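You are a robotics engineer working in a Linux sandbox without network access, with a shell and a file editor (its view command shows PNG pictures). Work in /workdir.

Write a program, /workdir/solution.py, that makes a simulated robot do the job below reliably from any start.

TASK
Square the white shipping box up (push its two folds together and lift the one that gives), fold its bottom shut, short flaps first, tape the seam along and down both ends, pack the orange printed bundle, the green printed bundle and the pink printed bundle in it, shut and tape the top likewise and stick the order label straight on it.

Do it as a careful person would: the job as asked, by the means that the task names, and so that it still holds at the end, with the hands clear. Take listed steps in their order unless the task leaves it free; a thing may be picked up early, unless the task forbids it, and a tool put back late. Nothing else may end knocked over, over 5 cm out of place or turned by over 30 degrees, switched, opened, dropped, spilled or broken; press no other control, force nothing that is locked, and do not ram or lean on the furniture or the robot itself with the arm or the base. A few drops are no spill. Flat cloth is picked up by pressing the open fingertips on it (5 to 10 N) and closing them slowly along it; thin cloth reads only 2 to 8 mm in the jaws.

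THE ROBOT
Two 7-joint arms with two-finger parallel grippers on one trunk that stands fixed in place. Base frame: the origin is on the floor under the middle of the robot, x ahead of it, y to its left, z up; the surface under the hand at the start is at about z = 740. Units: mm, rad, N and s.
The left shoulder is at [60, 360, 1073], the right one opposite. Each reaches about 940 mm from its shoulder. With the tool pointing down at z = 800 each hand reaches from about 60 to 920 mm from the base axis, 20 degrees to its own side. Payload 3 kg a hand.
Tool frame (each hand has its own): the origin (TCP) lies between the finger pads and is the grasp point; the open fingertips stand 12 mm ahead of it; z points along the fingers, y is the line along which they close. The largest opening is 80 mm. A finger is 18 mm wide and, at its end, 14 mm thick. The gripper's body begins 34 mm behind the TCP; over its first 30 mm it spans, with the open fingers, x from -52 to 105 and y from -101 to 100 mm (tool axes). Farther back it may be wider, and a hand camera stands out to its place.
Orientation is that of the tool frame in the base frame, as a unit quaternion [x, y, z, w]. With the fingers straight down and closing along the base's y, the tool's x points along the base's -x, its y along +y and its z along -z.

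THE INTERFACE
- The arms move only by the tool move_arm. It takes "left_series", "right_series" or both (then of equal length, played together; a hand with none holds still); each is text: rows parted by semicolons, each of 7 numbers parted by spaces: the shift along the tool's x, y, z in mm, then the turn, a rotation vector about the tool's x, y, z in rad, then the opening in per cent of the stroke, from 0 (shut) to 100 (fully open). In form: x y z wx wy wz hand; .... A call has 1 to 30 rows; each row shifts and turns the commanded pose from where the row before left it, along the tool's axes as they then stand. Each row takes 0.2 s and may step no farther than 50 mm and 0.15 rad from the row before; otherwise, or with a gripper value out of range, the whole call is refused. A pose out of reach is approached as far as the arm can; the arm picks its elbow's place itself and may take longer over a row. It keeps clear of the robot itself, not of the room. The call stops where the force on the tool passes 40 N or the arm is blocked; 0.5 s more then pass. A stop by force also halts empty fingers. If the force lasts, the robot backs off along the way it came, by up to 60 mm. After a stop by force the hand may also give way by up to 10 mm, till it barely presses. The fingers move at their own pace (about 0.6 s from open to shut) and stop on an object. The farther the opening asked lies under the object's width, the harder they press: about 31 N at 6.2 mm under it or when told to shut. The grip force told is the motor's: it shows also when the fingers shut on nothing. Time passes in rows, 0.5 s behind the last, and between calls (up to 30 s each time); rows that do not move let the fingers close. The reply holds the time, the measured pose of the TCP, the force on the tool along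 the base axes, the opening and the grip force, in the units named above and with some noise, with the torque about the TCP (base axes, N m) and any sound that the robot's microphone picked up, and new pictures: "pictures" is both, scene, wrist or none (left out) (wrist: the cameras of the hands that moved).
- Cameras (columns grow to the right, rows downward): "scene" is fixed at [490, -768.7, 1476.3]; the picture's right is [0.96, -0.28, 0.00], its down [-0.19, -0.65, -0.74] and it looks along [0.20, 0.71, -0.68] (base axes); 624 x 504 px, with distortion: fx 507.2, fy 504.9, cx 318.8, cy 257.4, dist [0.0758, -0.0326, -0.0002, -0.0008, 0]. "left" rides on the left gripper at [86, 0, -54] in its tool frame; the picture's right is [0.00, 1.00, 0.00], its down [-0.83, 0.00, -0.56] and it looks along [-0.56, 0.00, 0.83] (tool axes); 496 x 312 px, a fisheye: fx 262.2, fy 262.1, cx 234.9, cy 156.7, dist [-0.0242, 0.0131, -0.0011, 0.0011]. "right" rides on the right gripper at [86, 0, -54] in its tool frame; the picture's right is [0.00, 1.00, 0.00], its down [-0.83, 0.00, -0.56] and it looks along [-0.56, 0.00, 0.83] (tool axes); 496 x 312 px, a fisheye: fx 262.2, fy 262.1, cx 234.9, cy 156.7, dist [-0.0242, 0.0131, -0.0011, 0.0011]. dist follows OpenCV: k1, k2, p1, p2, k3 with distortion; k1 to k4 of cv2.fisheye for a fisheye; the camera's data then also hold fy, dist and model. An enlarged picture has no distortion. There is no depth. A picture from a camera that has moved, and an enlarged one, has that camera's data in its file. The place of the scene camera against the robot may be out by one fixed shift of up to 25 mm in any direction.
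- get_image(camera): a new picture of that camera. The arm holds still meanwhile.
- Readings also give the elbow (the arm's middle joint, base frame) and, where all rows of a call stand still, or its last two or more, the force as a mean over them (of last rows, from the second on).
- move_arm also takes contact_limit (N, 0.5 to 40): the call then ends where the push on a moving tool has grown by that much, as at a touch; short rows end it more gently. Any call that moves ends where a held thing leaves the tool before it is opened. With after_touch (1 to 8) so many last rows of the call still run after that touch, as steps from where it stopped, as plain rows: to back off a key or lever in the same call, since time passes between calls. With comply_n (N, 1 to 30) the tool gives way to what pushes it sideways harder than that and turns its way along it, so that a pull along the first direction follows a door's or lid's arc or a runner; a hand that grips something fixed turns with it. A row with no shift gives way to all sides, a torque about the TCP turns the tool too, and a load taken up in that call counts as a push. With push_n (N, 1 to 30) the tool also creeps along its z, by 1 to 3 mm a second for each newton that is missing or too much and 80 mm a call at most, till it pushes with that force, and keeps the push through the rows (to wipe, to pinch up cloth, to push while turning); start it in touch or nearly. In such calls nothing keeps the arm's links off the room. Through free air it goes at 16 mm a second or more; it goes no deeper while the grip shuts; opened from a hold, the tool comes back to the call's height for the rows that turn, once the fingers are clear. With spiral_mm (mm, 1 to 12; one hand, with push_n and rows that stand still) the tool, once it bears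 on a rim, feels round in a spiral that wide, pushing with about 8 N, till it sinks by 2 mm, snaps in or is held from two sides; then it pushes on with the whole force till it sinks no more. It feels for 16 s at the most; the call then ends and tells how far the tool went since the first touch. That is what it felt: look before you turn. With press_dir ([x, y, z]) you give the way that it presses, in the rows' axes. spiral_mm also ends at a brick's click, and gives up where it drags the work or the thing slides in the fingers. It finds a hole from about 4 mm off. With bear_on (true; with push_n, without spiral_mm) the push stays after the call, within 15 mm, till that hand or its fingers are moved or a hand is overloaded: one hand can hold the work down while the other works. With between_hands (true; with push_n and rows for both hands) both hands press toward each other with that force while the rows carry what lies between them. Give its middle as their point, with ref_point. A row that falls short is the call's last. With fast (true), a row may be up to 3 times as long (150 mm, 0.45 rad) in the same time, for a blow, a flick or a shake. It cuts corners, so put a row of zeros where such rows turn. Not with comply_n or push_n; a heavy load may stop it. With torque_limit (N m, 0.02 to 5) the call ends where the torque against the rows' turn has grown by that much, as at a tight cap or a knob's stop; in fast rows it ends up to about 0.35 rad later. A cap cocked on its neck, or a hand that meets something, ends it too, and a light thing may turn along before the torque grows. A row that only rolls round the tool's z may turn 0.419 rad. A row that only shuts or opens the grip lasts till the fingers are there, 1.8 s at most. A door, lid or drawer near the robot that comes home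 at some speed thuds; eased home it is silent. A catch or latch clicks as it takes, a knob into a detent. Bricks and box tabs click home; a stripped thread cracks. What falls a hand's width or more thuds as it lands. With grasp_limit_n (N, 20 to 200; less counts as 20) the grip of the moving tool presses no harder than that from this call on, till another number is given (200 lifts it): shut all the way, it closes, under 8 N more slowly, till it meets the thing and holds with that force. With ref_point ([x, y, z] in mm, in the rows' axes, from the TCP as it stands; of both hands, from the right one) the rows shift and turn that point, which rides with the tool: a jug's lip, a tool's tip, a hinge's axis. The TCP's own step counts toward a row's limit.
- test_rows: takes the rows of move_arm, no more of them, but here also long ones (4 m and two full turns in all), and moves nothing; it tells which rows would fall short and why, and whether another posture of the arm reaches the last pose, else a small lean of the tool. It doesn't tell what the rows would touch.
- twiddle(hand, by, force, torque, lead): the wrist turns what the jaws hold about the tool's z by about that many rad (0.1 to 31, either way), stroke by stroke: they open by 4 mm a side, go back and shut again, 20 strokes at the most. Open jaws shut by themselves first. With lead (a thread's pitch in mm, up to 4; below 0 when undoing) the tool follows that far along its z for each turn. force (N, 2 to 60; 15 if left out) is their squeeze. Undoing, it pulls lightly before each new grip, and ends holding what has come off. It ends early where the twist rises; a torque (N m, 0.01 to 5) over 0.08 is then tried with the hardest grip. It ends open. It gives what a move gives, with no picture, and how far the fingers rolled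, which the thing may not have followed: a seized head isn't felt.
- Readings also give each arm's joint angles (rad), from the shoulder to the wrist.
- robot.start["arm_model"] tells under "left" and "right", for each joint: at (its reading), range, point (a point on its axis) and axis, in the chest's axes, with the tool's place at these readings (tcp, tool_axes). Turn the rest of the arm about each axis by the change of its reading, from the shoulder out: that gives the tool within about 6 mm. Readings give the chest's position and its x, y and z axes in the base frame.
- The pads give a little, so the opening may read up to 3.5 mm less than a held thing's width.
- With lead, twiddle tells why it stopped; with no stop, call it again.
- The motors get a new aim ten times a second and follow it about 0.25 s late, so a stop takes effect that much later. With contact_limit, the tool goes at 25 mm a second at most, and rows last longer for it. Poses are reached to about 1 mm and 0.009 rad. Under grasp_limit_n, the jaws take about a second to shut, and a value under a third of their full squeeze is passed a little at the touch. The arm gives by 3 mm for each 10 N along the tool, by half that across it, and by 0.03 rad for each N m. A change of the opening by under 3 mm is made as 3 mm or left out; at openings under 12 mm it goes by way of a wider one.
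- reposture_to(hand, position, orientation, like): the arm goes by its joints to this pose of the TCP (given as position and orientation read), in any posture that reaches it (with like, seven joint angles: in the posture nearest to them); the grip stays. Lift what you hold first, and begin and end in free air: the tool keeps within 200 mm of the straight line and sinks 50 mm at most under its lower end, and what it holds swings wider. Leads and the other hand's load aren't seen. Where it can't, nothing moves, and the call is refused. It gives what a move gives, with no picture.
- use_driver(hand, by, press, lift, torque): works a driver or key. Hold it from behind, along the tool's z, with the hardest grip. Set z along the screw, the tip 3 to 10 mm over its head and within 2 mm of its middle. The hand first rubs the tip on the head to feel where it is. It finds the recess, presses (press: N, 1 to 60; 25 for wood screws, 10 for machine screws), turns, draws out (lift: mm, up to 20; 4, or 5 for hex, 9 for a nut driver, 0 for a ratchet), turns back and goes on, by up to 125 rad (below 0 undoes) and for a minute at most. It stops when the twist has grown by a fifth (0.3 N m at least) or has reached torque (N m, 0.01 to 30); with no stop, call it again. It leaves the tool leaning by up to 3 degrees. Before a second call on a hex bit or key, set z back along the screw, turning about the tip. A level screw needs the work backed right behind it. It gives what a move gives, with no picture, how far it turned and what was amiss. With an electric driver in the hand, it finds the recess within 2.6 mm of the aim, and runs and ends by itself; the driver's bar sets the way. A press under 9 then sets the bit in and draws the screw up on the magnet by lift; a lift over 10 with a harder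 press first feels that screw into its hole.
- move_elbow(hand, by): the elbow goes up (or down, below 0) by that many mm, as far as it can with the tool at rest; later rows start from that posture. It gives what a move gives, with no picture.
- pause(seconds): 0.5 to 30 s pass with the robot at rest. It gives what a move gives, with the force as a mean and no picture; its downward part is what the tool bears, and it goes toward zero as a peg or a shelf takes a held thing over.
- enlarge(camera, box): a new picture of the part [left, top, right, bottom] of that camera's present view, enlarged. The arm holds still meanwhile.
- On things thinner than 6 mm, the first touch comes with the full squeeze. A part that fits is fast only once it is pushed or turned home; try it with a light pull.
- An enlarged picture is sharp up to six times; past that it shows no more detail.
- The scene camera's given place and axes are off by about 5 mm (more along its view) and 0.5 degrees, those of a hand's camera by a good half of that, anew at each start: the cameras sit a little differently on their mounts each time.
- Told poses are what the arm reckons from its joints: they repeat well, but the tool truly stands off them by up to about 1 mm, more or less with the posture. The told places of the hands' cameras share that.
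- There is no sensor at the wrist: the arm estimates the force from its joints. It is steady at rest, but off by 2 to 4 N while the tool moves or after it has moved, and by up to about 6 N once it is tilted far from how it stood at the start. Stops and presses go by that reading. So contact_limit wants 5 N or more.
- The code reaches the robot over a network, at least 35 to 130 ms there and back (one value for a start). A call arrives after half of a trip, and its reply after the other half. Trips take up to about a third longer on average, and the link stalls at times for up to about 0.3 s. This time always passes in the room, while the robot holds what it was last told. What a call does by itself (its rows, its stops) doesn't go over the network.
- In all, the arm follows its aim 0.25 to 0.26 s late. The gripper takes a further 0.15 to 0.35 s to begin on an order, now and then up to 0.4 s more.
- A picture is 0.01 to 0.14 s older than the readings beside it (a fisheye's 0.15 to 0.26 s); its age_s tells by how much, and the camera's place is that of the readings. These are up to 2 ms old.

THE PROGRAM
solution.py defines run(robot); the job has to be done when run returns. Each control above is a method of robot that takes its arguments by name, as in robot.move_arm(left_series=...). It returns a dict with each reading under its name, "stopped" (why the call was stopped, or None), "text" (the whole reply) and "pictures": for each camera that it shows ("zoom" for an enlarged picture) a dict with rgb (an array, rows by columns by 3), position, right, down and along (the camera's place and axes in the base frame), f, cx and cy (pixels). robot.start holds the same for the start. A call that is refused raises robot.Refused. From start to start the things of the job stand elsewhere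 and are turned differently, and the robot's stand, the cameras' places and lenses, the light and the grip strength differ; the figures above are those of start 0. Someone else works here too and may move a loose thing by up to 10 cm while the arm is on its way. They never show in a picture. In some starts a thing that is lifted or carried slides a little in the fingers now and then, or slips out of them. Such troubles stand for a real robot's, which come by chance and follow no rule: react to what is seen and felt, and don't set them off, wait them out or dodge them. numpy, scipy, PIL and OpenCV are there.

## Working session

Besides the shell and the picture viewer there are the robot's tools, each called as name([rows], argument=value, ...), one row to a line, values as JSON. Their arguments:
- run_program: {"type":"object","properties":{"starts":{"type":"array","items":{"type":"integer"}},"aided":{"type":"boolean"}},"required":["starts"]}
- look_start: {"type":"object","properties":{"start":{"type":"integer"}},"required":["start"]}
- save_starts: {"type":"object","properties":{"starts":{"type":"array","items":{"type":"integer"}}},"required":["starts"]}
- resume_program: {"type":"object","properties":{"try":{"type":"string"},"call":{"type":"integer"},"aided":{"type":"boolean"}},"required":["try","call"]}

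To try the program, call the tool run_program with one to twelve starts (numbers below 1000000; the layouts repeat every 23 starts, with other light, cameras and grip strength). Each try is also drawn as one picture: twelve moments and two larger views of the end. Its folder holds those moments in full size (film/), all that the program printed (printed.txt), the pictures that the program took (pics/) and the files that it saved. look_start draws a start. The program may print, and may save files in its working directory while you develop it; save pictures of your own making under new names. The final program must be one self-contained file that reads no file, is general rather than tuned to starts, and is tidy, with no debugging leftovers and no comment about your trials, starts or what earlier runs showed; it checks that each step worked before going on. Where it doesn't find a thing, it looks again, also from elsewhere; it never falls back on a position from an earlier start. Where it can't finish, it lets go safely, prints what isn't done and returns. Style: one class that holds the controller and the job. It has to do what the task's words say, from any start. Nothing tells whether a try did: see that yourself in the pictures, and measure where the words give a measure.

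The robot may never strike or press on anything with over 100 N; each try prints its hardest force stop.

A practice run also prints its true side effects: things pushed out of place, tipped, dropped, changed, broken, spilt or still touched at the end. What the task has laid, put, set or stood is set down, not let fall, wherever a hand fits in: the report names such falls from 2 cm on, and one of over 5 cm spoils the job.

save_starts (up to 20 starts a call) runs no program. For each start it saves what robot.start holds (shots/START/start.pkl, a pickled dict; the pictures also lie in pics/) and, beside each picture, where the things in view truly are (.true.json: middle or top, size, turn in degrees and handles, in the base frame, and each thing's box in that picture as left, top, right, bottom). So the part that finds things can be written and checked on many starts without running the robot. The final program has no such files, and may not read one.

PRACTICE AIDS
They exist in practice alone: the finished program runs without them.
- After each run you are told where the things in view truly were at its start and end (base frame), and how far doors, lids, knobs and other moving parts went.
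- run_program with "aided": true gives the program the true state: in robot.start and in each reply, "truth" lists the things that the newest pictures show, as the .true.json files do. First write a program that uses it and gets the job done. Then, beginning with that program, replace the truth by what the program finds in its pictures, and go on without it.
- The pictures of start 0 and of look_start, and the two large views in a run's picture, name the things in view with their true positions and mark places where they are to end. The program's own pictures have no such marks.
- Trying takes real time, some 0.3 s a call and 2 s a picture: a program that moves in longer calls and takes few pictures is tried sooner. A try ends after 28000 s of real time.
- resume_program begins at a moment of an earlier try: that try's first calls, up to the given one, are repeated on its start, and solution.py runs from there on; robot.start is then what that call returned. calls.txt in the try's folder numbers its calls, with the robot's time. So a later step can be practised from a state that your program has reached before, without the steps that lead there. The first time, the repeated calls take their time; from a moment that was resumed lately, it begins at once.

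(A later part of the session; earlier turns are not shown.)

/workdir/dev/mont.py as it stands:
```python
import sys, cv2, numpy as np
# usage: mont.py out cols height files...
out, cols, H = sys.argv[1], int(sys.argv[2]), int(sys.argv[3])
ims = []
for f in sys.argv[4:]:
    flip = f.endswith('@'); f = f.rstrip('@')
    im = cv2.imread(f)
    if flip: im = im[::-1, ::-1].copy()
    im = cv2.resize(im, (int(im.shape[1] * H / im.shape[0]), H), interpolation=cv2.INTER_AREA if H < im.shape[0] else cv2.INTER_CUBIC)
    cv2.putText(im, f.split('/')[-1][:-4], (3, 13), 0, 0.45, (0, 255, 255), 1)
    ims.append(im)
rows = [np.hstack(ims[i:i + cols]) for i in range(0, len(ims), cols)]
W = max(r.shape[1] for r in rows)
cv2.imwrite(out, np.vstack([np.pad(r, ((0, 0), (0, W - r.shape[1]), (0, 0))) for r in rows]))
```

resume_program(try="044_start0", call=318, aided=true)

```text
start 0: the program ran to its end; ended at 798 s after 27 calls; force stops 0; side effects: order label is still touched; picture: runs/045_start0/film.png
truly, at the start (base frame, mm): white shipping box middle [703.0, 70.0, 742.0], turned -90.0 degrees; orange printed bundle middle [728.0, 265.0, 754.0], turned 1.0 degrees; white shipping box inside top [663.0, 70.0, 823.0], turned -90.0 degrees; green printed bundle middle [734.0, 340.0, 754.0], turned -1.0 degrees; pink printed bundle middle [692.0, 502.0, 754.0], turned 147.0 degrees; order label middle [773.0, -465.0, 815.0], turned -90.0 degrees; white shipping box right bottom flap middle [621.0, -145.0, 745.0], turned to -0.0 degrees (shut 90.0, open 0.0); white shipping box right wall middle [703.0, -145.0, 745.0], turned to 2.0 degrees (shut 90.0, open 0.0); red tape gun middle [742.0, -326.0, 769.0], turned 2.0 degrees; white shipping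 box back bottom flap middle [617.0, -90.0, 751.0], turned to 0.0 degrees (shut 90.0, open 0.0); white shipping box back wall middle [703.0, -90.0, 751.0], turned to 178.0 degrees (shut 90.0, open 0.0); white shipping box right top flap middle [785.0, -145.0, 745.0], turned to -0.0 degrees (shut 90.0, open 0.0); white shipping box back top flap middle [789.0, -90.0, 751.0], turned to 0.0 degrees (shut 90.0, open 0.0); white shipping box left bottom flap middle [621.0, 125.0, 748.0], turned to 0.0 degrees (shut 90.0, open 0.0); label feeder middle [799.0, -465.0, 777.0], turned -90.0 degrees; white shipping box left wall middle [703.0, 125.0, 748.0], turned to 2.0 degrees (shut 90.0, open 0.0)
truly, at the end (base frame, mm): white shipping box middle [621.0, -162.0, 787.0], turned 161.0 degrees; orange printed bundle middle [729.0, 285.0, 754.0], turned -4.0 degrees; green printed bundle middle [733.0, 334.0, 754.0], turned -2.0 degrees; order label middle [739.0, -464.0, 942.0], turned -90.0 degrees; label feeder middle [799.0, -465.0, 777.0], turned -90.0 degrees; red tape gun middle [735.0, -345.0, 769.0], turned 3.0 degrees; white shipping box back top flap middle [666.0, -26.0, 868.0], turned to 30.5 degrees (shut 90.0, open 0.0); white shipping box front top flap middle [628.0, -143.0, 868.0], turned to 29.9 degrees (shut 90.0, open 0.0); white shipping box back wall middle [673.0, -7.0, 787.0], turned to 91.1 degrees (shut 90.0, open 0.0); white shipping box right top flap middle [556.0, -52.0, 832.0], turned to 86.6 degrees (shut 90.0, open 0.0); white shipping box left top flap middle [738.0, -117.0, 832.0], turned to 86.5 degrees (shut 90.0, open 0.0); white shipping box right wall middle [518.0, -39.0, 787.0], turned to 88.9 degrees (shut 90.0, open 0.0)
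truly, parts that move: white shipping box right bottom flap turns from 90 (shut) to 0 (open) degrees: -0 at the start, -0 to -0 on the way, -0 at the end; white shipping box right wall turns from 90 (shut) to 0 (open) degrees: 2 at the start, 2 to 88.9 on the way, 88.9 at the end; white shipping box back bottom flap turns from 90 (shut) to 0 (open) degrees: 0 at the start, 0 to 0 on the way, 0 at the end; white shipping box back wall turns from 90 (shut) to 0 (open) degrees: 178 at the start, 91.1 to 178 on the way, 91.1 at the end; white shipping box right top flap turns from 90 (shut) to 0 (open) degrees: -0 at the start, -0 to 86.6 on the way, 86.6 at the end; white shipping box back top flap turns from 90 (shut) to 0 (open) degrees: 0 at the start, 0 to 30.5 on the way, 30.5 at the end; white shipping box left bottom flap turns from 90 (shut) to 0 (open) degrees: 0 at the start, 0 to 0 on the way, 0 at the end; white shipping box left wall turns from 90 (shut) to 0 (open) degrees: 2 at the start, 2 to 88.9 on the way, 88.9 at the end
[0.414, 0.656, -0.572, 2.044, 2.721, 0.564, -0.946]
a t=784 L[ 601 250 1051] f[-0.6 1.1 -3. ] w0 e0 R[ 724 -466 820] f[-0.3 -0.5 -3.2] w40 e1
     order label [773.0, -465.0, 815.0] -90.0 0 [814.0, 816.0] [76.0, 114.0, 0.0]
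     label feeder [799.0, -465.0, 777.0] -90.0 0 [740.0, 815.0] [120.0, 118.0, 75.0]
b t=786 L[ 600 250 1051] f[-0.6 0.8 -2.9] w0 e1 R[ 724 -466 832] f[-4.8 -2.1 13.8] w1 e8
     order label [775.0, -465.0, 824.0] -90.0 0 [815.0, 833.0] [76.0, 114.0, 0.0]
     label feeder [799.0, -465.0, 777.0] -90.0 0 [740.0, 815.0] [120.0, 118.0, 75.0]
c t=788 L[ 601 250 1051] f[-0.8 0.9 -2.7] w0 e0 R[ 720 -466 843] f[-1.1 -1.2 -2.5] w0 e2
     order label [769.0, -465.0, 830.0] -90.0 15 [815.0, 846.0] [76.0, 114.0, 0.0]
     label feeder [799.0, -465.0, 777.0] -90.0 0 [740.0, 815.0] [120.0, 118.0, 75.0]
d t=791 L[ 601 250 1051] f[-0.7 1. -2.7] w0 e0 R[ 724 -465 874] f[-0.1 -1.6 -3.9] w0 e1
     order label [769.0, -464.0, 846.0] -90.0 34 [815.0, 876.0] [76.0, 114.0, 0.0]
     label feeder [799.0, -465.0, 777.0] -90.0 0 [740.0, 815.0] [120.0, 118.0, 75.0]
e t=795 L[ 601 250 1051] f[-0.6 1.1 -2.6] w0 e0 R[ 724 -466 942] f[-0.1 -2.7 -3.1] w0 e2
     order label [763.0, -465.0, 907.0] -90.0 45 [870.0, 945.0] [76.0, 114.0, 0.0]
     label feeder [799.0, -465.0, 777.0] -90.0 0 [740.0, 815.0] [120.0, 118.0, 75.0]
f t=798 L[ 601 249 1051] f[-0.3 0.9 -2. ] w0 e0 R[ 724 -466 992] f[ 0.9 -0.1 -0.6] w0 e2
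     order label [739.0, -464.0, 942.0] -90.0 74 [887.0, 997.0] [76.0, 114.0, 0.0]
     label feeder [799.0, -465.0, 777.0] -90.0 0 [740.0, 815.0] [120.0, 118.0, 75.0]
```

```bash
cd /workdir; cd runs/045_start0; python ../../dev/mont.py /tmp/m.png 3 400 a.png b.png d.png e.png f.png r1.png; tail -1 calls.txt
```

```text
345 797.8 s get_image
```

View /tmp/m.png

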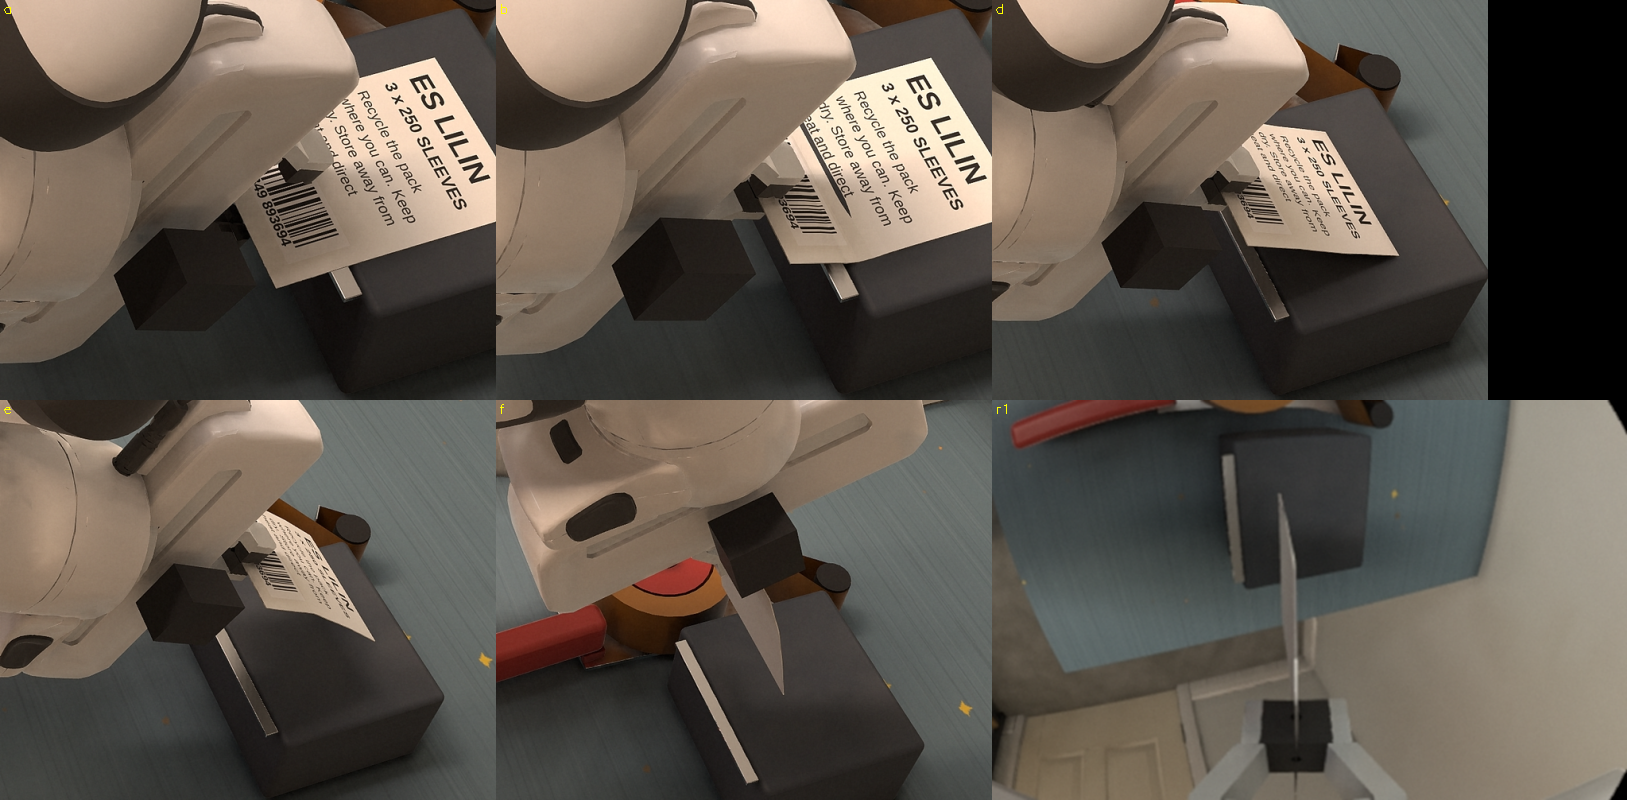

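```bash
cd /workdir; ls; ls runs | tail -20; cat dev/base.py
```

```text
dev
pics
runs
shots
solution.py
start0
026_start0
027_start0
028_start0
029_start0
030_start0
031_start0
032_start0
033_start0
034_start0
035_start0
036_start0
037_start0
038_start0
039_start0
040_start0
041_start0
042_start0
043_start0
044_start0
045_start0
import numpy as np, cv2, json, pickle
from scipy.spatial.transform import Rotation as Rot, Slerp
np.set_printoptions(precision=1, suppress=True, linewidth=200)

def unit(v):
    v = np.asarray(v, float)
    return v / np.linalg.norm(v)

def frame(z, y=None, x=None):
    z = unit(z)
    if y is not None:
        y = unit(np.asarray(y, float) - z * np.dot(y, z))
        return np.column_stack([np.cross(y, z), y, z])
    x = unit(np.asarray(x, float) - z * np.dot(x, z))
    return np.column_stack([x, np.cross(z, x), z])

def rot(axis, deg):
    return Rot.from_rotvec(unit(axis) * np.radians(deg)).as_matrix()

DOWN = frame([0, 0, -1], y=[0, 1, 0])

class Fail(Exception): pass

class Bot:
    def __init__(s, robot):
        s.r = robot
        s.last = robot.start
        s.grip = {h: 0. if robot.start[h + '_gripper_force'] > 1 else float(np.clip(robot.start[h + '_width'] / 0.8, 0, 100)) for h in ('left', 'right')}
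        s.cmd = {h: (s.pos(h), s.ori(h)) for h in ('left', 'right')}
        s.n = 0
    def pos(s, h): return np.array(s.last[h + '_position'], float)
    def ori(s, h): return Rot.from_quat(s.last[h + '_orientation']).as_matrix()
    def force(s, h): return np.array(s.last[h + '_contact_force'], float)
    def take(s, rep):
        s.last = {**s.last, **rep}
        return rep
    def sync(s, *hands):
        for h in hands or ('left', 'right'): s.cmd[h] = (s.pos(h), s.ori(h))
    def show(s, tag=''):
        o = [tag, 't=%.0f' % s.last['time'], str(s.last.get('stopped') or '')[:62]]
        for h in ('left', 'right'):
            o.append('%s%s f%s w%.0f e%.0f' % (h[0].upper(), np.round(s.pos(h)).astype(int), s.force(h), s.last[h + '_width'], np.linalg.norm(s.pos(h) - s.cmd[h][0])))
        print(' '.join(' '.join(o).split()))
    def move(s, left=None, right=None, step=45., turn=0.14, hold=0, test=False, soft=False, **kw):
        ways = {h: w for h, w in (('left', left), ('right', right)) if w is not None}
        ways = {h: [w] if isinstance(w, tuple) else list(w) for h, w in ways.items()}
        n = max(len(w) for w in ways.values())
        cur = {h: s.cmd[h] for h in ways}
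        poses = {h: [] for h in ways}
        for i in range(n):
            seg = {}
            for h, w in ways.items():
                p, R, g = (tuple(w[min(i, len(w) - 1)]) + (None, None))[:3]
                p = cur[h][0] if p is None else np.asarray(p, float)
                R = cur[h][1] if R is None else R
                if g is not None: s.grip[h] = g
                seg[h] = (p, R, Rot.from_matrix(cur[h][1].T @ R).as_rotvec())
            k = max(1, *[int(np.ceil(max(np.linalg.norm(seg[h][0] - cur[h][0]) / step, np.linalg.norm(seg[h][2]) / turn))) for h in ways])
            for h in ways:
                for j in range(1, k + 1):
                    poses[h].append((cur[h][0] + (seg[h][0] - cur[h][0]) * j / k, cur[h][1] @ Rot.from_rotvec(seg[h][2] * j / k).as_matrix(), s.grip[h]))
                cur[h] = seg[h][:2]
        for h in ways: poses[h] += [poses[h][-1]] * hold
        total = len(next(iter(poses.values())))
        for a in range(0, total, 30):
            args = {}
            for h in ways:
                p0, R0 = s.cmd[h]
                rows = []
                for p, R, g in poses[h][a:a + 30]:
                    d = R0.T @ (p - p0); w = Rot.from_matrix(R0.T @ R).as_rotvec()
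                    rows.append('%.3f %.3f %.3f %.6f %.6f %.6f %.1f' % (*d, *w, g))
                    p0, R0 = p, R
                s.cmd[h] = (p0, R0)
                args[h + '_series'] = '; '.join(rows)
            if test: print('   test:', s.r.test_rows(**args)['text'][:500])
            rep = s.take(s.r.move_arm(**args, **kw))
            short = [t for t in rep['text'].split('\n') if 'out of reach' in t or 'fall' in t]
            for k in rep:
                if 'sound' in k or 'heard' in k: print('   sound:', k, rep[k])
            if rep['stopped'] or short:
                s.sync(*ways)
                if not ('contact_limit' in kw and not short and 'changed' in rep['stopped']) and not soft:
                    s.show('FAIL'); raise Fail(str(rep['stopped']) + ' '.join(short))
                break
        return rep
    def repost(s, h, p, R, like=None):
        kw = {} if like is None else dict(like=list(map(float, like)))
        rep = s.take(s.r.reposture_to(hand=h, position=list(map(float, p)), orientation=list(map(float, Rot.from_matrix(R).as_quat())), **kw))
        s.sync(h)
        return rep
    def pic(s, cam, name=None, box=None):
        rep = s.r.get_image(camera=cam) if box is None else s.r.enlarge(camera=cam, box=box)
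        p = rep['pictures'][cam if box is None else 'zoom']
        if name:
            cv2.imwrite(name + '.png', p['rgb'][:, :, ::-1]); pickle.dump(p, open(name + '.pkl', 'wb'))
        s.rep = rep
        return p
    def look(s, h, target, dist, along, right=(0, 1, 0)):
        along = unit(along); right = unit(np.asarray(right, float) - along * np.dot(right, along)); down = np.cross(along, right)
        C = np.column_stack([right, down, along]); Ct = np.column_stack([[0, 1, 0], unit([-0.826, 0, -0.563]), unit([-0.563, 0, 0.826])])
        R = C @ Ct.T
        return np.asarray(target, float) - along * dist - R @ np.array([86., 0, -54]), R

def project(c, P):
    P = np.atleast_2d(np.asarray(P, float)) - c['position']
    x, y, z = P @ c['right'], P @ c['down'], P @ c['along']
    m = c.get('model'); k = c.get('dist')
    if m == 'fisheye':
        r = np.hypot(x, y) + 1e-12; t = np.arctan2(r, z)
        d = t * (1 + k[0] * t**2 + k[1] * t**4 + k[2] * t**6 + k[3] * t**8) / r
        u, v = x * d, y * d
    else:
        u, v = x / z, y / z
        if m:
            r2 = u * u + v * v; g = 1 + k[0] * r2 + k[1] * r2**2 + k[4] * r2**3
            u, v = u * g + 2 * k[2] * u * v + k[3] * (r2 + 2 * u * u), v * g + k[2] * (r2 + 2 * v * v) + 2 * k[3] * u * v
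    return np.column_stack([c['f'] * u + c['cx'], c.get('fy', c['f']) * v + c['cy']])

def zoom(b, h, name, P, half):
    c = b.r.start['pictures']['scene'] if h == 'scene' and 'scene' in b.r.start.get('pictures', {}) else b.pic(h)
    u, v = project(c, P)[0]
    H, W = c['rgb'].shape[:2]
    return b.pic(h, name, [int(max(0, u - half)), int(max(0, v - half)), int(min(W, u + half)), int(min(H, v + half))])

def brief(truth):
    o = []
    for t in truth:
        n = t['name']
        if n == 'white shipping box': o.insert(0, 'BOX%s y%.0f t%.0f' % ([int(v) for v in t['centre']], t['yaw'], t['tilt']))
        elif 'now' in t: o.append(''.join(w[0] for w in n.split()[3:]).replace('bw', 'Bw') + '=%.0f' % t['now'])
    return ' '.join(sorted(o))

def snap(b, tag, cam='scene'):
    b.n += 1
    b.pic(cam, 's%02d_%s' % (b.n, tag))
    b.show(tag)
    if 'truth' in b.rep: print('     ', brief(b.rep['truth']))

def rays(c, uv):
    uv = np.atleast_2d(np.asarray(uv, float))
    K = np.array([[c['f'], 0, c['cx']], [0, c.get('fy', c['f']), c['cy']], [0, 0, 1]])
    m = c.get('model')
    if m == 'fisheye': n = cv2.fisheye.undistortPoints(uv[:, None], K, np.asarray(c['dist'], float))[:, 0]
    else: n = cv2.undistortPoints(uv[:, None], K, np.asarray(c['dist'], float) if m else None)[:, 0]
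    d = n[:, :1] * c['right'] + n[:, 1:] * c['down'] + c['along']
    return d / np.linalg.norm(d, axis=1, keepdims=True)

def on_plane(c, uv, z):
    d = rays(c, uv)
    return c['position'] + d * ((z - c['position'][2]) / d[:, 2:])

def triangulate(obs):
    A = np.zeros((3, 3)); v = np.zeros(3)
    for c, uv in obs:
        d = rays(c, uv)[0]; M = np.eye(3) - np.outer(d, d); A += M; v += M @ c['position']
    return np.linalg.solve(A, v)

def ortho(c, origin, ex, ey, nx, ny):
    g = np.asarray(origin, float) + np.arange(nx)[None, :, None] * np.asarray(ex, float) + np.arange(ny)[:, None, None] * np.asarray(ey, float)
    uv = project(c, g.reshape(-1, 3)).reshape(ny, nx, 2).astype(np.float32)
    return cv2.remap(c['rgb'], uv[..., 0], uv[..., 1], cv2.INTER_LINEAR)

def gun_truth(b, cam='scene'):
    for t in b.rep['truth']:
        if t['name'] == 'red tape gun': print('   gun', t['centre'], t['yaw'], t['tilt'], t['handles'], 'in tool', b.ori('right').T @ (np.array(t['handles'][0]) - b.pos('right')), b.ori('right').T @ (np.array(t['centre']) - b.pos('right')))
        elif 'tape' in t['name']: print('   ', t)

def part(b, name):
    for cam in ('scene', 'left', 'right'):
        if cam != 'scene' or not hasattr(b, 'rep'): b.pic(cam)
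        for t in b.rep['truth']:
            if t['name'] == ('white shipping box ' + name).strip(): return t

class Arm:
    def __init__(s, start, h):
        m = start['arm_model'][h]
        s.h = h; s.q0 = np.array(m['at']); s.lo, s.hi = np.array(m['range']).T
        s.pt = np.array(m['point']) + [0, 0, 1073.1]; s.ax = np.array([unit(a) for a in m['axis']])
        s.tcp = np.array(m['tcp']) + [0, 0, 1073.1]; s.R0 = Rot.from_matrix(np.array(m['tool_axes']).T).as_matrix()
        s.K = np.array([[[0, -a[2], a[1]], [a[2], 0, -a[0]], [-a[1], a[0], 0]] for a in s.ax]); s.K2 = s.K @ s.K
    def fk(s, q):
        """q: (n,7) -> p (n,3), R (n,3,3), joint points (n,7,3), axes (n,7,3)"""
        d = np.atleast_2d(q) - s.q0; n = len(d)
        R = np.tile(np.eye(3), (n, 1, 1)); t = np.zeros((n, 3)); P = []; A = []
        for i in range(7):
            P.append(R @ s.pt[i] + t); A.append(R @ s.ax[i])
            E = np.eye(3) + np.sin(d[:, i])[:, None, None] * s.K[i] + (1 - np.cos(d[:, i]))[:, None, None] * s.K2[i]
            R = R @ E; t = P[-1] - R @ s.pt[i]
        return R @ s.tcp + t, R @ s.R0, np.stack(P, 1), np.stack(A, 1)
    def margin(s, q): return np.minimum(q - s.lo, s.hi - q).min(-1)
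    def ik(s, p, R, q, iters=40, center=0.):
        q = np.atleast_2d(q).astype(float).copy()
        for it in range(iters):
            fp, fR, P, A = s.fk(q)
            e = np.hstack([(p - fp) / 400, Rot.from_matrix(R @ fR.transpose(0, 2, 1)).as_rotvec()])
            J = np.concatenate([np.cross(A, fp[:, None] - P) / 400, A], 2).transpose(0, 2, 1)
            Ji = J.transpose(0, 2, 1) @ np.linalg.inv(J @ J.transpose(0, 2, 1) + 1e-3 * np.eye(6))
            dq = (Ji @ e[..., None])[..., 0]
            if center and it < iters - 4:
                g = center * (np.exp(-(q - s.lo) / 0.25) - np.exp(-(s.hi - q) / 0.25))
                dq += g - (Ji @ (J @ g[..., None]))[..., 0]
            dq *= np.minimum(1, 0.4 / (np.abs(dq).max(1, keepdims=True) + 1e-9))
            q = np.clip(q + dq, s.lo, s.hi)
        fp, fR, P, A = s.fk(q)
        err = np.linalg.norm(p - fp, axis=1) + 200 * np.linalg.norm(Rot.from_matrix(R @ fR.transpose(0, 2, 1)).as_rotvec(), axis=1)
        return q, err
    def follow(s, path, n=150, seed=0, q=None):
        """postures that carry the tool along the path: list of (margin, qs), best first"""
        rng = np.random.default_rng(seed)
        q = rng.uniform(s.lo, s.hi, (n, 7)) if q is None else np.atleast_2d(q)
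        q, err = s.ik(path[0][0], path[0][1], q, 50, 0.3)
        q = q[err < 2]; qs = [q]; ok = np.ones(len(q), bool)
        if not len(q): return []
        for w in path[1:]:
            q2, err = s.ik(w[0], w[1], q, 10, 0.1)
            ok &= (err < 2) & (np.abs(q2 - q).max(1) < 0.8); q = q2; qs.append(q)
        qs = np.stack(qs, 1)[ok]
        out = []
        for Q in sorted(qs, key=lambda Q: -s.margin(Q).min()):
            if all(np.abs(Q[0] - o[1][0]).max() > 1.0 for o in out): out.append((s.margin(Q).min(), Q))
        return out
    def report(s, path, **k):
        res = s.follow(path, **k)
        if not res: print('   none')
        for m, Q in res[:5]:
            P = s.fk(Q)[2]
            print('   m=%.2f q0=%s q1=%s elbow=%s minz(elbow,wrist)=%.0f %.0f' % (m, np.array2string(Q[0], precision=2), np.array2string(Q[-1], precision=2), P[0, 3].round(), P[:, 3, 2].min(), P[:, 5, 2].min()))
        return res

def arms(b):
    if not hasattr(b, 'arm'):
        st = b.r.start if 'arm_model' in b.r.start else pickle.load(open('/workdir/shots/0/start.pkl', 'rb'))
        b.arm = {h: Arm(st, h) for h in ('left', 'right')}
    return b.arm

def enter(b, h, path, like=None):
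    A = arms(b)[h]
    q = np.array(b.last[h + '_joint angles'])
    if like is None:
        res = A.follow(path)
        sg = 1 if h == 'left' else -1
        def score(r):
            P = A.fk(r[1])[2]
            return min(r[0], 0.45) - 0.05 * np.abs(r[1][0] - q).sum() + min(0, (sg * P[:, 3, 1]).min() - 200) / 500 + min(0, P[:, 3, 2].min() - 1100) / 500
        like = max(res, key=score)[1][0]
    rep = b.repost(h, path[0][0], path[0][1], like)
    print('   enter', h, np.array2string(np.array(rep[h + '_joint angles']), precision=2), rep['stopped'] or '')

Z = np.array([0, 0, 1.])
def axes(g):
    g = np.radians(g); return np.array([np.cos(g), -np.sin(g), 0]), np.array([np.sin(g), np.cos(g), 0])
def boxpose(b):
    t = {t['name'].replace('white shipping box', '').strip(): t for t in b.rep['truth']}
    return t

class Gun:
    def __init__(s, c, g):
        s.c = np.array(c, float); s.u, s.n = axes(g); s.roller = np.array([-200, -33, 0.])
    def at(s, a, w, lam, off=0):
        R = rot(np.cross(Z, -s.u), lam) @ frame(s.n, x=Z)
        return (s.c + a * s.u + w * Z + off * s.n - R @ s.roller, R, 0)
    def show(s, b, tag):
        p = b.pos('right') + b.ori('right') @ s.roller - s.c; f = b.force('right')
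        print(tag, 'roller u%.1f n%.1f w%.1f' % (p @ s.u, p @ s.n, p[2]), 'F u%.1f n%.1f z%.1f' % (f @ s.u, f @ s.n, f[2]), 'L', b.force('left'), b.last.get('stopped') or '', b.last.get('sound') or '')

def run(robot):
    b = Bot(robot)
    try: job(b, robot)
    except Fail as e: print('FAILED', e); snap(b, 'failed')

def squeeze(c, nrm, half, roll_axis, roll, t, g=75):
    """open fingertips on the face whose outward normal is nrm; roll 0 = camera up"""
    Q = rot(roll_axis, roll); a = np.radians(t)
    R = Q @ frame(-np.cos(a) * nrm - np.sin(a) * Z, x=Z)
    return (np.array(c, float) + half * nrm - R @ [9 * np.clip(a * 8, -1, 1), 0, 12], R, g)
```

```bash
cd /workdir; cat dev/e1.py; cat dev/mont.py; ls dev
```

```text
def lab(b, tag, P, half=60):
    zoom(b, 'scene', tag, P, half); b.show(tag); b.pic('scene')
    for t in b.rep['truth']:
        if 'label' in t['name']: print('    ', t['name'], t['centre'], t['yaw'], t['tilt'], t['foot_top_z'], t['size'])
def job(b, robot):
    X = np.array([1., 0, 0]); bar = np.array([737, -465, 815.])
    def Rp(th): return frame(np.cos(np.radians(th)) * X - np.sin(np.radians(th)) * Z, x=[0, 1, 0])
    R = Rp(32); P = bar - 16 * R[:, 2]
    b.move(right=[([600, -465, 950], DOWN), ([620, -465, 950], Rp(90)), (P - 80 * R[:, 2] + 20 * Z, R, 50), (P - 30 * R[:, 2] - 3 * Z,)]); print(b.last['right_joint angles'])
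    b.move(right=(P - 3 * Z,), step=4, hold=1); lab(b, 'a', bar)
    b.move(right=(P, R, 0), hold=5); lab(b, 'b', bar)
    b.move(right=(P + [-5, 0, 20],), step=3, hold=1); lab(b, 'c', bar)
    b.move(right=(P + [0, 0, 50],), step=3, hold=1); lab(b, 'd', bar + [20, 0, 30], 75)
    b.move(right=(P + [0, 0, 120],), step=5, hold=1); lab(b, 'e', bar + [20, 0, 70], 90)
    b.move(right=(P + [0, 0, 170], Rp(70)), step=10, hold=3); lab(b, 'f', bar + [20, 0, 120], 90)
    b.pic('right', 'r1')
import sys, cv2, numpy as np
# usage: mont.py out cols height files...
out, cols, H = sys.argv[1], int(sys.argv[2]), int(sys.argv[3])
ims = []
for f in sys.argv[4:]:
    flip = f.endswith('@'); f = f.rstrip('@')
    im = cv2.imread(f)
    if flip: im = im[::-1, ::-1].copy()
    im = cv2.resize(im, (int(im.shape[1] * H / im.shape[0]), H), interpolation=cv2.INTER_AREA if H < im.shape[0] else cv2.INTER_CUBIC)
    cv2.putText(im, f.split('/')[-1][:-4], (3, 13), 0, 0.45, (0, 255, 255), 1)
    ims.append(im)
rows = [np.hstack(ims[i:i + cols]) for i in range(0, len(ims), cols)]
W = max(r.shape[1] for r in rows)
cv2.imwrite(out, np.vstack([np.pad(r, ((0, 0), (0, W - r.shape[1]), (0, 0))) for r in rows]))
base.py
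e1.py
k1.py
mont.py
t1.py
```

```bash
cd /workdir; for n in 013 016 018 029 030 032; do echo "=== $n"; awk '/^def job|^def squeeze/{f=1} f' runs/${n}_start0/solution.py | grep -v '^$' ; done
```

```text
=== 013
=== 016
=== 018
=== 029
def job(b, robot):
    C, GA = (655, -90), 20
    def pin(sg, c, g, z, o):
        u, n = axes(g); return (np.array([*c, z]) + sg * 136.5 * u, frame(-Z, x=-n), o)
    def both(f, seq, **k): b.move(left=[f(-1, *q) for q in seq], right=[f(1, *q) for q in seq], **k)
    both(pin, [((651, 15), 90, 1080, 40), ((651, 15), 90, 974, 40)])
    both(pin, [((651, 15), 90, 974, 0)], hold=4)
    both(pin, [((651, 15), 90, 990, 0)] + [(np.array((651, 15)) * (1 - s) + np.array(C) * s, 90 + (GA - 90) * s, 990, 0) for s in np.linspace(0, 1, 14)] + [(C, GA, 974, 0)], step=20, hold=1)
    both(pin, [(C, GA, 974, 40)], hold=4); both(pin, [(C, GA, 1015, 100)]); snap(b, 'yawed')
    u, n = axes(GA); c = np.array([*C, 909.])
    def f(sg, v, w, t=0):
        R = rot(np.cross(Z, sg * u), t if sg > 0 else 5) @ frame(-Z, x=-n)
        inner = np.sign(R[:, 1] @ (-sg * u))
        return (c + sg * (135 - v) * u + w * Z - R @ [0, 40 * inner, 12], R, 100)
    both(f, [(0, 95, -15), (-24, 95, -20), (-24, 50, -20)]); snap(b, 'near')
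    both(f, [(8, 45, -10), (20, 25, -3), (22, 0), (19, -20), (15, -36)], step=6, hold=1); snap(b, 'fold')
    b.take(robot.pause(seconds=30))
    both(f, [(22, 0), (20, 60, -5), (20, 130, -15)], step=10); snap(b, 'short')
    c[2] = 912
    def g(sg, psi, r, t, gap=0, du=0):
        R = rot(np.cross(Z, sg * n), t) @ frame(-Z, x=sg * n); a = np.radians(psi)
        e = np.cos(a) * Z - np.sin(a) * sg * n; m = np.sin(a) * Z + np.cos(a) * sg * n
        return (c + sg * 81.7 * n + du * u + r * e + (1.7 + 9 * abs(R[:, 0] @ m) + gap) * m - 12 * R[:, 2], R, 0)
    def go(l, r, **k): b.move(left=[g(1, *q) for q in l], right=[g(-1, *q) for q in r], **k)
    b.move(left=[([560, 200, 1100], rot(Z, a) @ frame(-Z, x=-n), 0) for a in (0, -90, -180)], right=[(None,), (None,), ([640, -250, 1100],)]); print(b.last['left_joint angles'])
    go([(0, 130, 15, 15), (0, 45, 15, 12)], [(0, 130, 15, 15), (0, 55, 15, 12)]); snap(b, 'lnear')
    go([(a, 45, 15) for a in (0, 5, 10, 12)], [(a, 55, 15) for a in (0, 10, 20, 30)], step=6, hold=1); snap(b, 'p1')
    go([(a, 45, 15) for a in (8, 4, 0)], [(a, 55 - max(0, a - 60) / 3, 22) for a in (40, 50, 60, 70, 80, 90)] + [(90, 45, 22, -3)], step=6, hold=1); snap(b, 'p2')
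    go([(a, 48, 22) for a in range(0, 91, 10)] + [(90, 48, 22, -3)], [(90, 45, 22, -3)], step=6, hold=1); snap(b, 'p3')
    b.take(robot.pause(seconds=30))
    s = [(a, 48, 22) for a in (80, 70, 60, 50)] + [(10, 130, 15)]; go(s, s, step=10); snap(b, 'lrel')
    def hold(w, s=-105, t=40):
        R = rot(np.cross(Z, -u), t) @ frame(-Z, x=-u)
        return (c + s * u + (w + 1.7) * Z - R @ [9, 0, 12], R, 60)
    b.move(right=[([640, -300, 1050], b.ori('right'), 100), ([640, -347, 950], DOWN, 100)])
    b.move(left=[hold(130, t=0), hold(80)]); print(b.last['left_joint angles'])
    b.move(left=[hold(-3)], step=6, hold=1); snap(b, 'hold')
    b.move(right=[([684, -346, 830], DOWN, 70), ([684, -346, 769],)], step=20); b.move(right=(None, None, 0), hold=4)
    b.move(right=[([684, -346, 1000],)], step=20); snap(b, 'lifted')
=== 030
def job(b, robot):
    C, GA = (655, -90), 20
    u, n = axes(GA); c = np.array([654, -89.5, 912.])
    def g(sg, psi, r, t, gap=0, du=0):
        R = rot(np.cross(Z, sg * n), t) @ frame(-Z, x=sg * n); a = np.radians(psi)
        e = np.cos(a) * Z - np.sin(a) * sg * n; m = np.sin(a) * Z + np.cos(a) * sg * n
        return (c + sg * 81.7 * n + du * u + r * e + (1.7 + 9 * abs(R[:, 0] @ m) + gap) * m - 12 * R[:, 2], R, 0)
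    def go(l, r, **k): b.move(left=[g(1, *q) for q in l], right=[g(-1, *q) for q in r], **k)
    s = [(0, 62, 15, 12), (0, 62, 15)]; go(s, s, step=6)
    for seg in ([5, 10, 15, 20], [25, 30, 35, 40, 45], [50, 55, 60, 65, 70], [75, 80, 85, 90, 93]):
        s = [(a, 62 - max(0, a - 45) * 0.28, 15 + a / 9, -a / 45) for a in seg]; go(s, s, step=6, hold=1); snap(b, 'p%d' % seg[-1])
    b.take(robot.pause(seconds=30))
    s = [(a, 48, 22) for a in (80, 70, 60, 50)] + [(10, 130, 15)]; go(s, s, step=10); snap(b, 'lrel')
    def hold(w, s=-105, t=40):
        R = rot(np.cross(Z, -u), t) @ frame(-Z, x=-u)
        return (c + s * u + (w + 1.7) * Z - R @ [9, 0, 12], R, 60)
    b.move(right=[([640, -300, 1050], b.ori('right'), 100), ([640, -347, 950], DOWN, 100)])
    b.move(left=[hold(130, t=0), hold(80)]); print(b.last['left_joint angles'])
    b.move(left=[hold(-7)], step=6, hold=1); snap(b, 'hold')
    b.move(right=[([684, -346, 830], DOWN, 70), ([684, -346, 769],)], step=20); b.move(right=(None, None, 0), hold=4)
    b.move(right=[([684, -346, 1000],)], step=20); snap(b, 'lifted')
=== 032
def job(b, robot):
    b.grip['left'] = 60
    G = Gun([654.5, -90, 913.7], 20)
    b.pic('scene'); gun_truth(b)
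    b.move(right=([700, -300, 1130],), step=30); b.pic('right'); gun_truth(b)
    for a in (-55, -110):
        b.move(right=(None, rot(Z, a) @ DOWN), turn=0.1); b.pic('right'); gun_truth(b)
    for a in (45, 90):
        b.move(right=([760, -230, 1160], rot(Z, -110) @ DOWN @ rot([0, 1, 0], a)), turn=0.1); b.pic('right'); gun_truth(b)
    print(b.ori('right'), G.at(185, 5, 0)[1])
    b.move(right=[G.at(185, 25, 0), G.at(175, -55, 0)], step=25); print(b.last['right_joint angles']); snap(b, 'start'); gun_truth(b)
    for a in (155, 152, 149, 146): b.move(right=G.at(a, -55, 0), step=3, hold=2); G.show(b, 'in%d' % a)
    snap(b, 'wall')
    b.move(right=G.at(146, -5, 0), step=5, hold=1); G.show(b, 'up'); snap(b, 'up')
    b.move(right=[G.at(138.5 + (8 + 2 * t / 90) * np.cos(np.radians(t)), -3 + (8 + 5 * t / 90) * np.sin(np.radians(t)), 0) for t in (15, 30, 45, 60, 75, 90)], step=3, hold=1); G.show(b, 'corner'); snap(b, 'corner')
    for a in (100, 50, 0):
        b.move(right=G.at(a, 10, 0), step=8, hold=1); G.show(b, 'top%d' % a)
    snap(b, 'top'); gun_truth(b)
    zoom(b, 'scene', 'z1', G.c + 80 * G.u, 70)
    print(b.last['text'][-300:])
```

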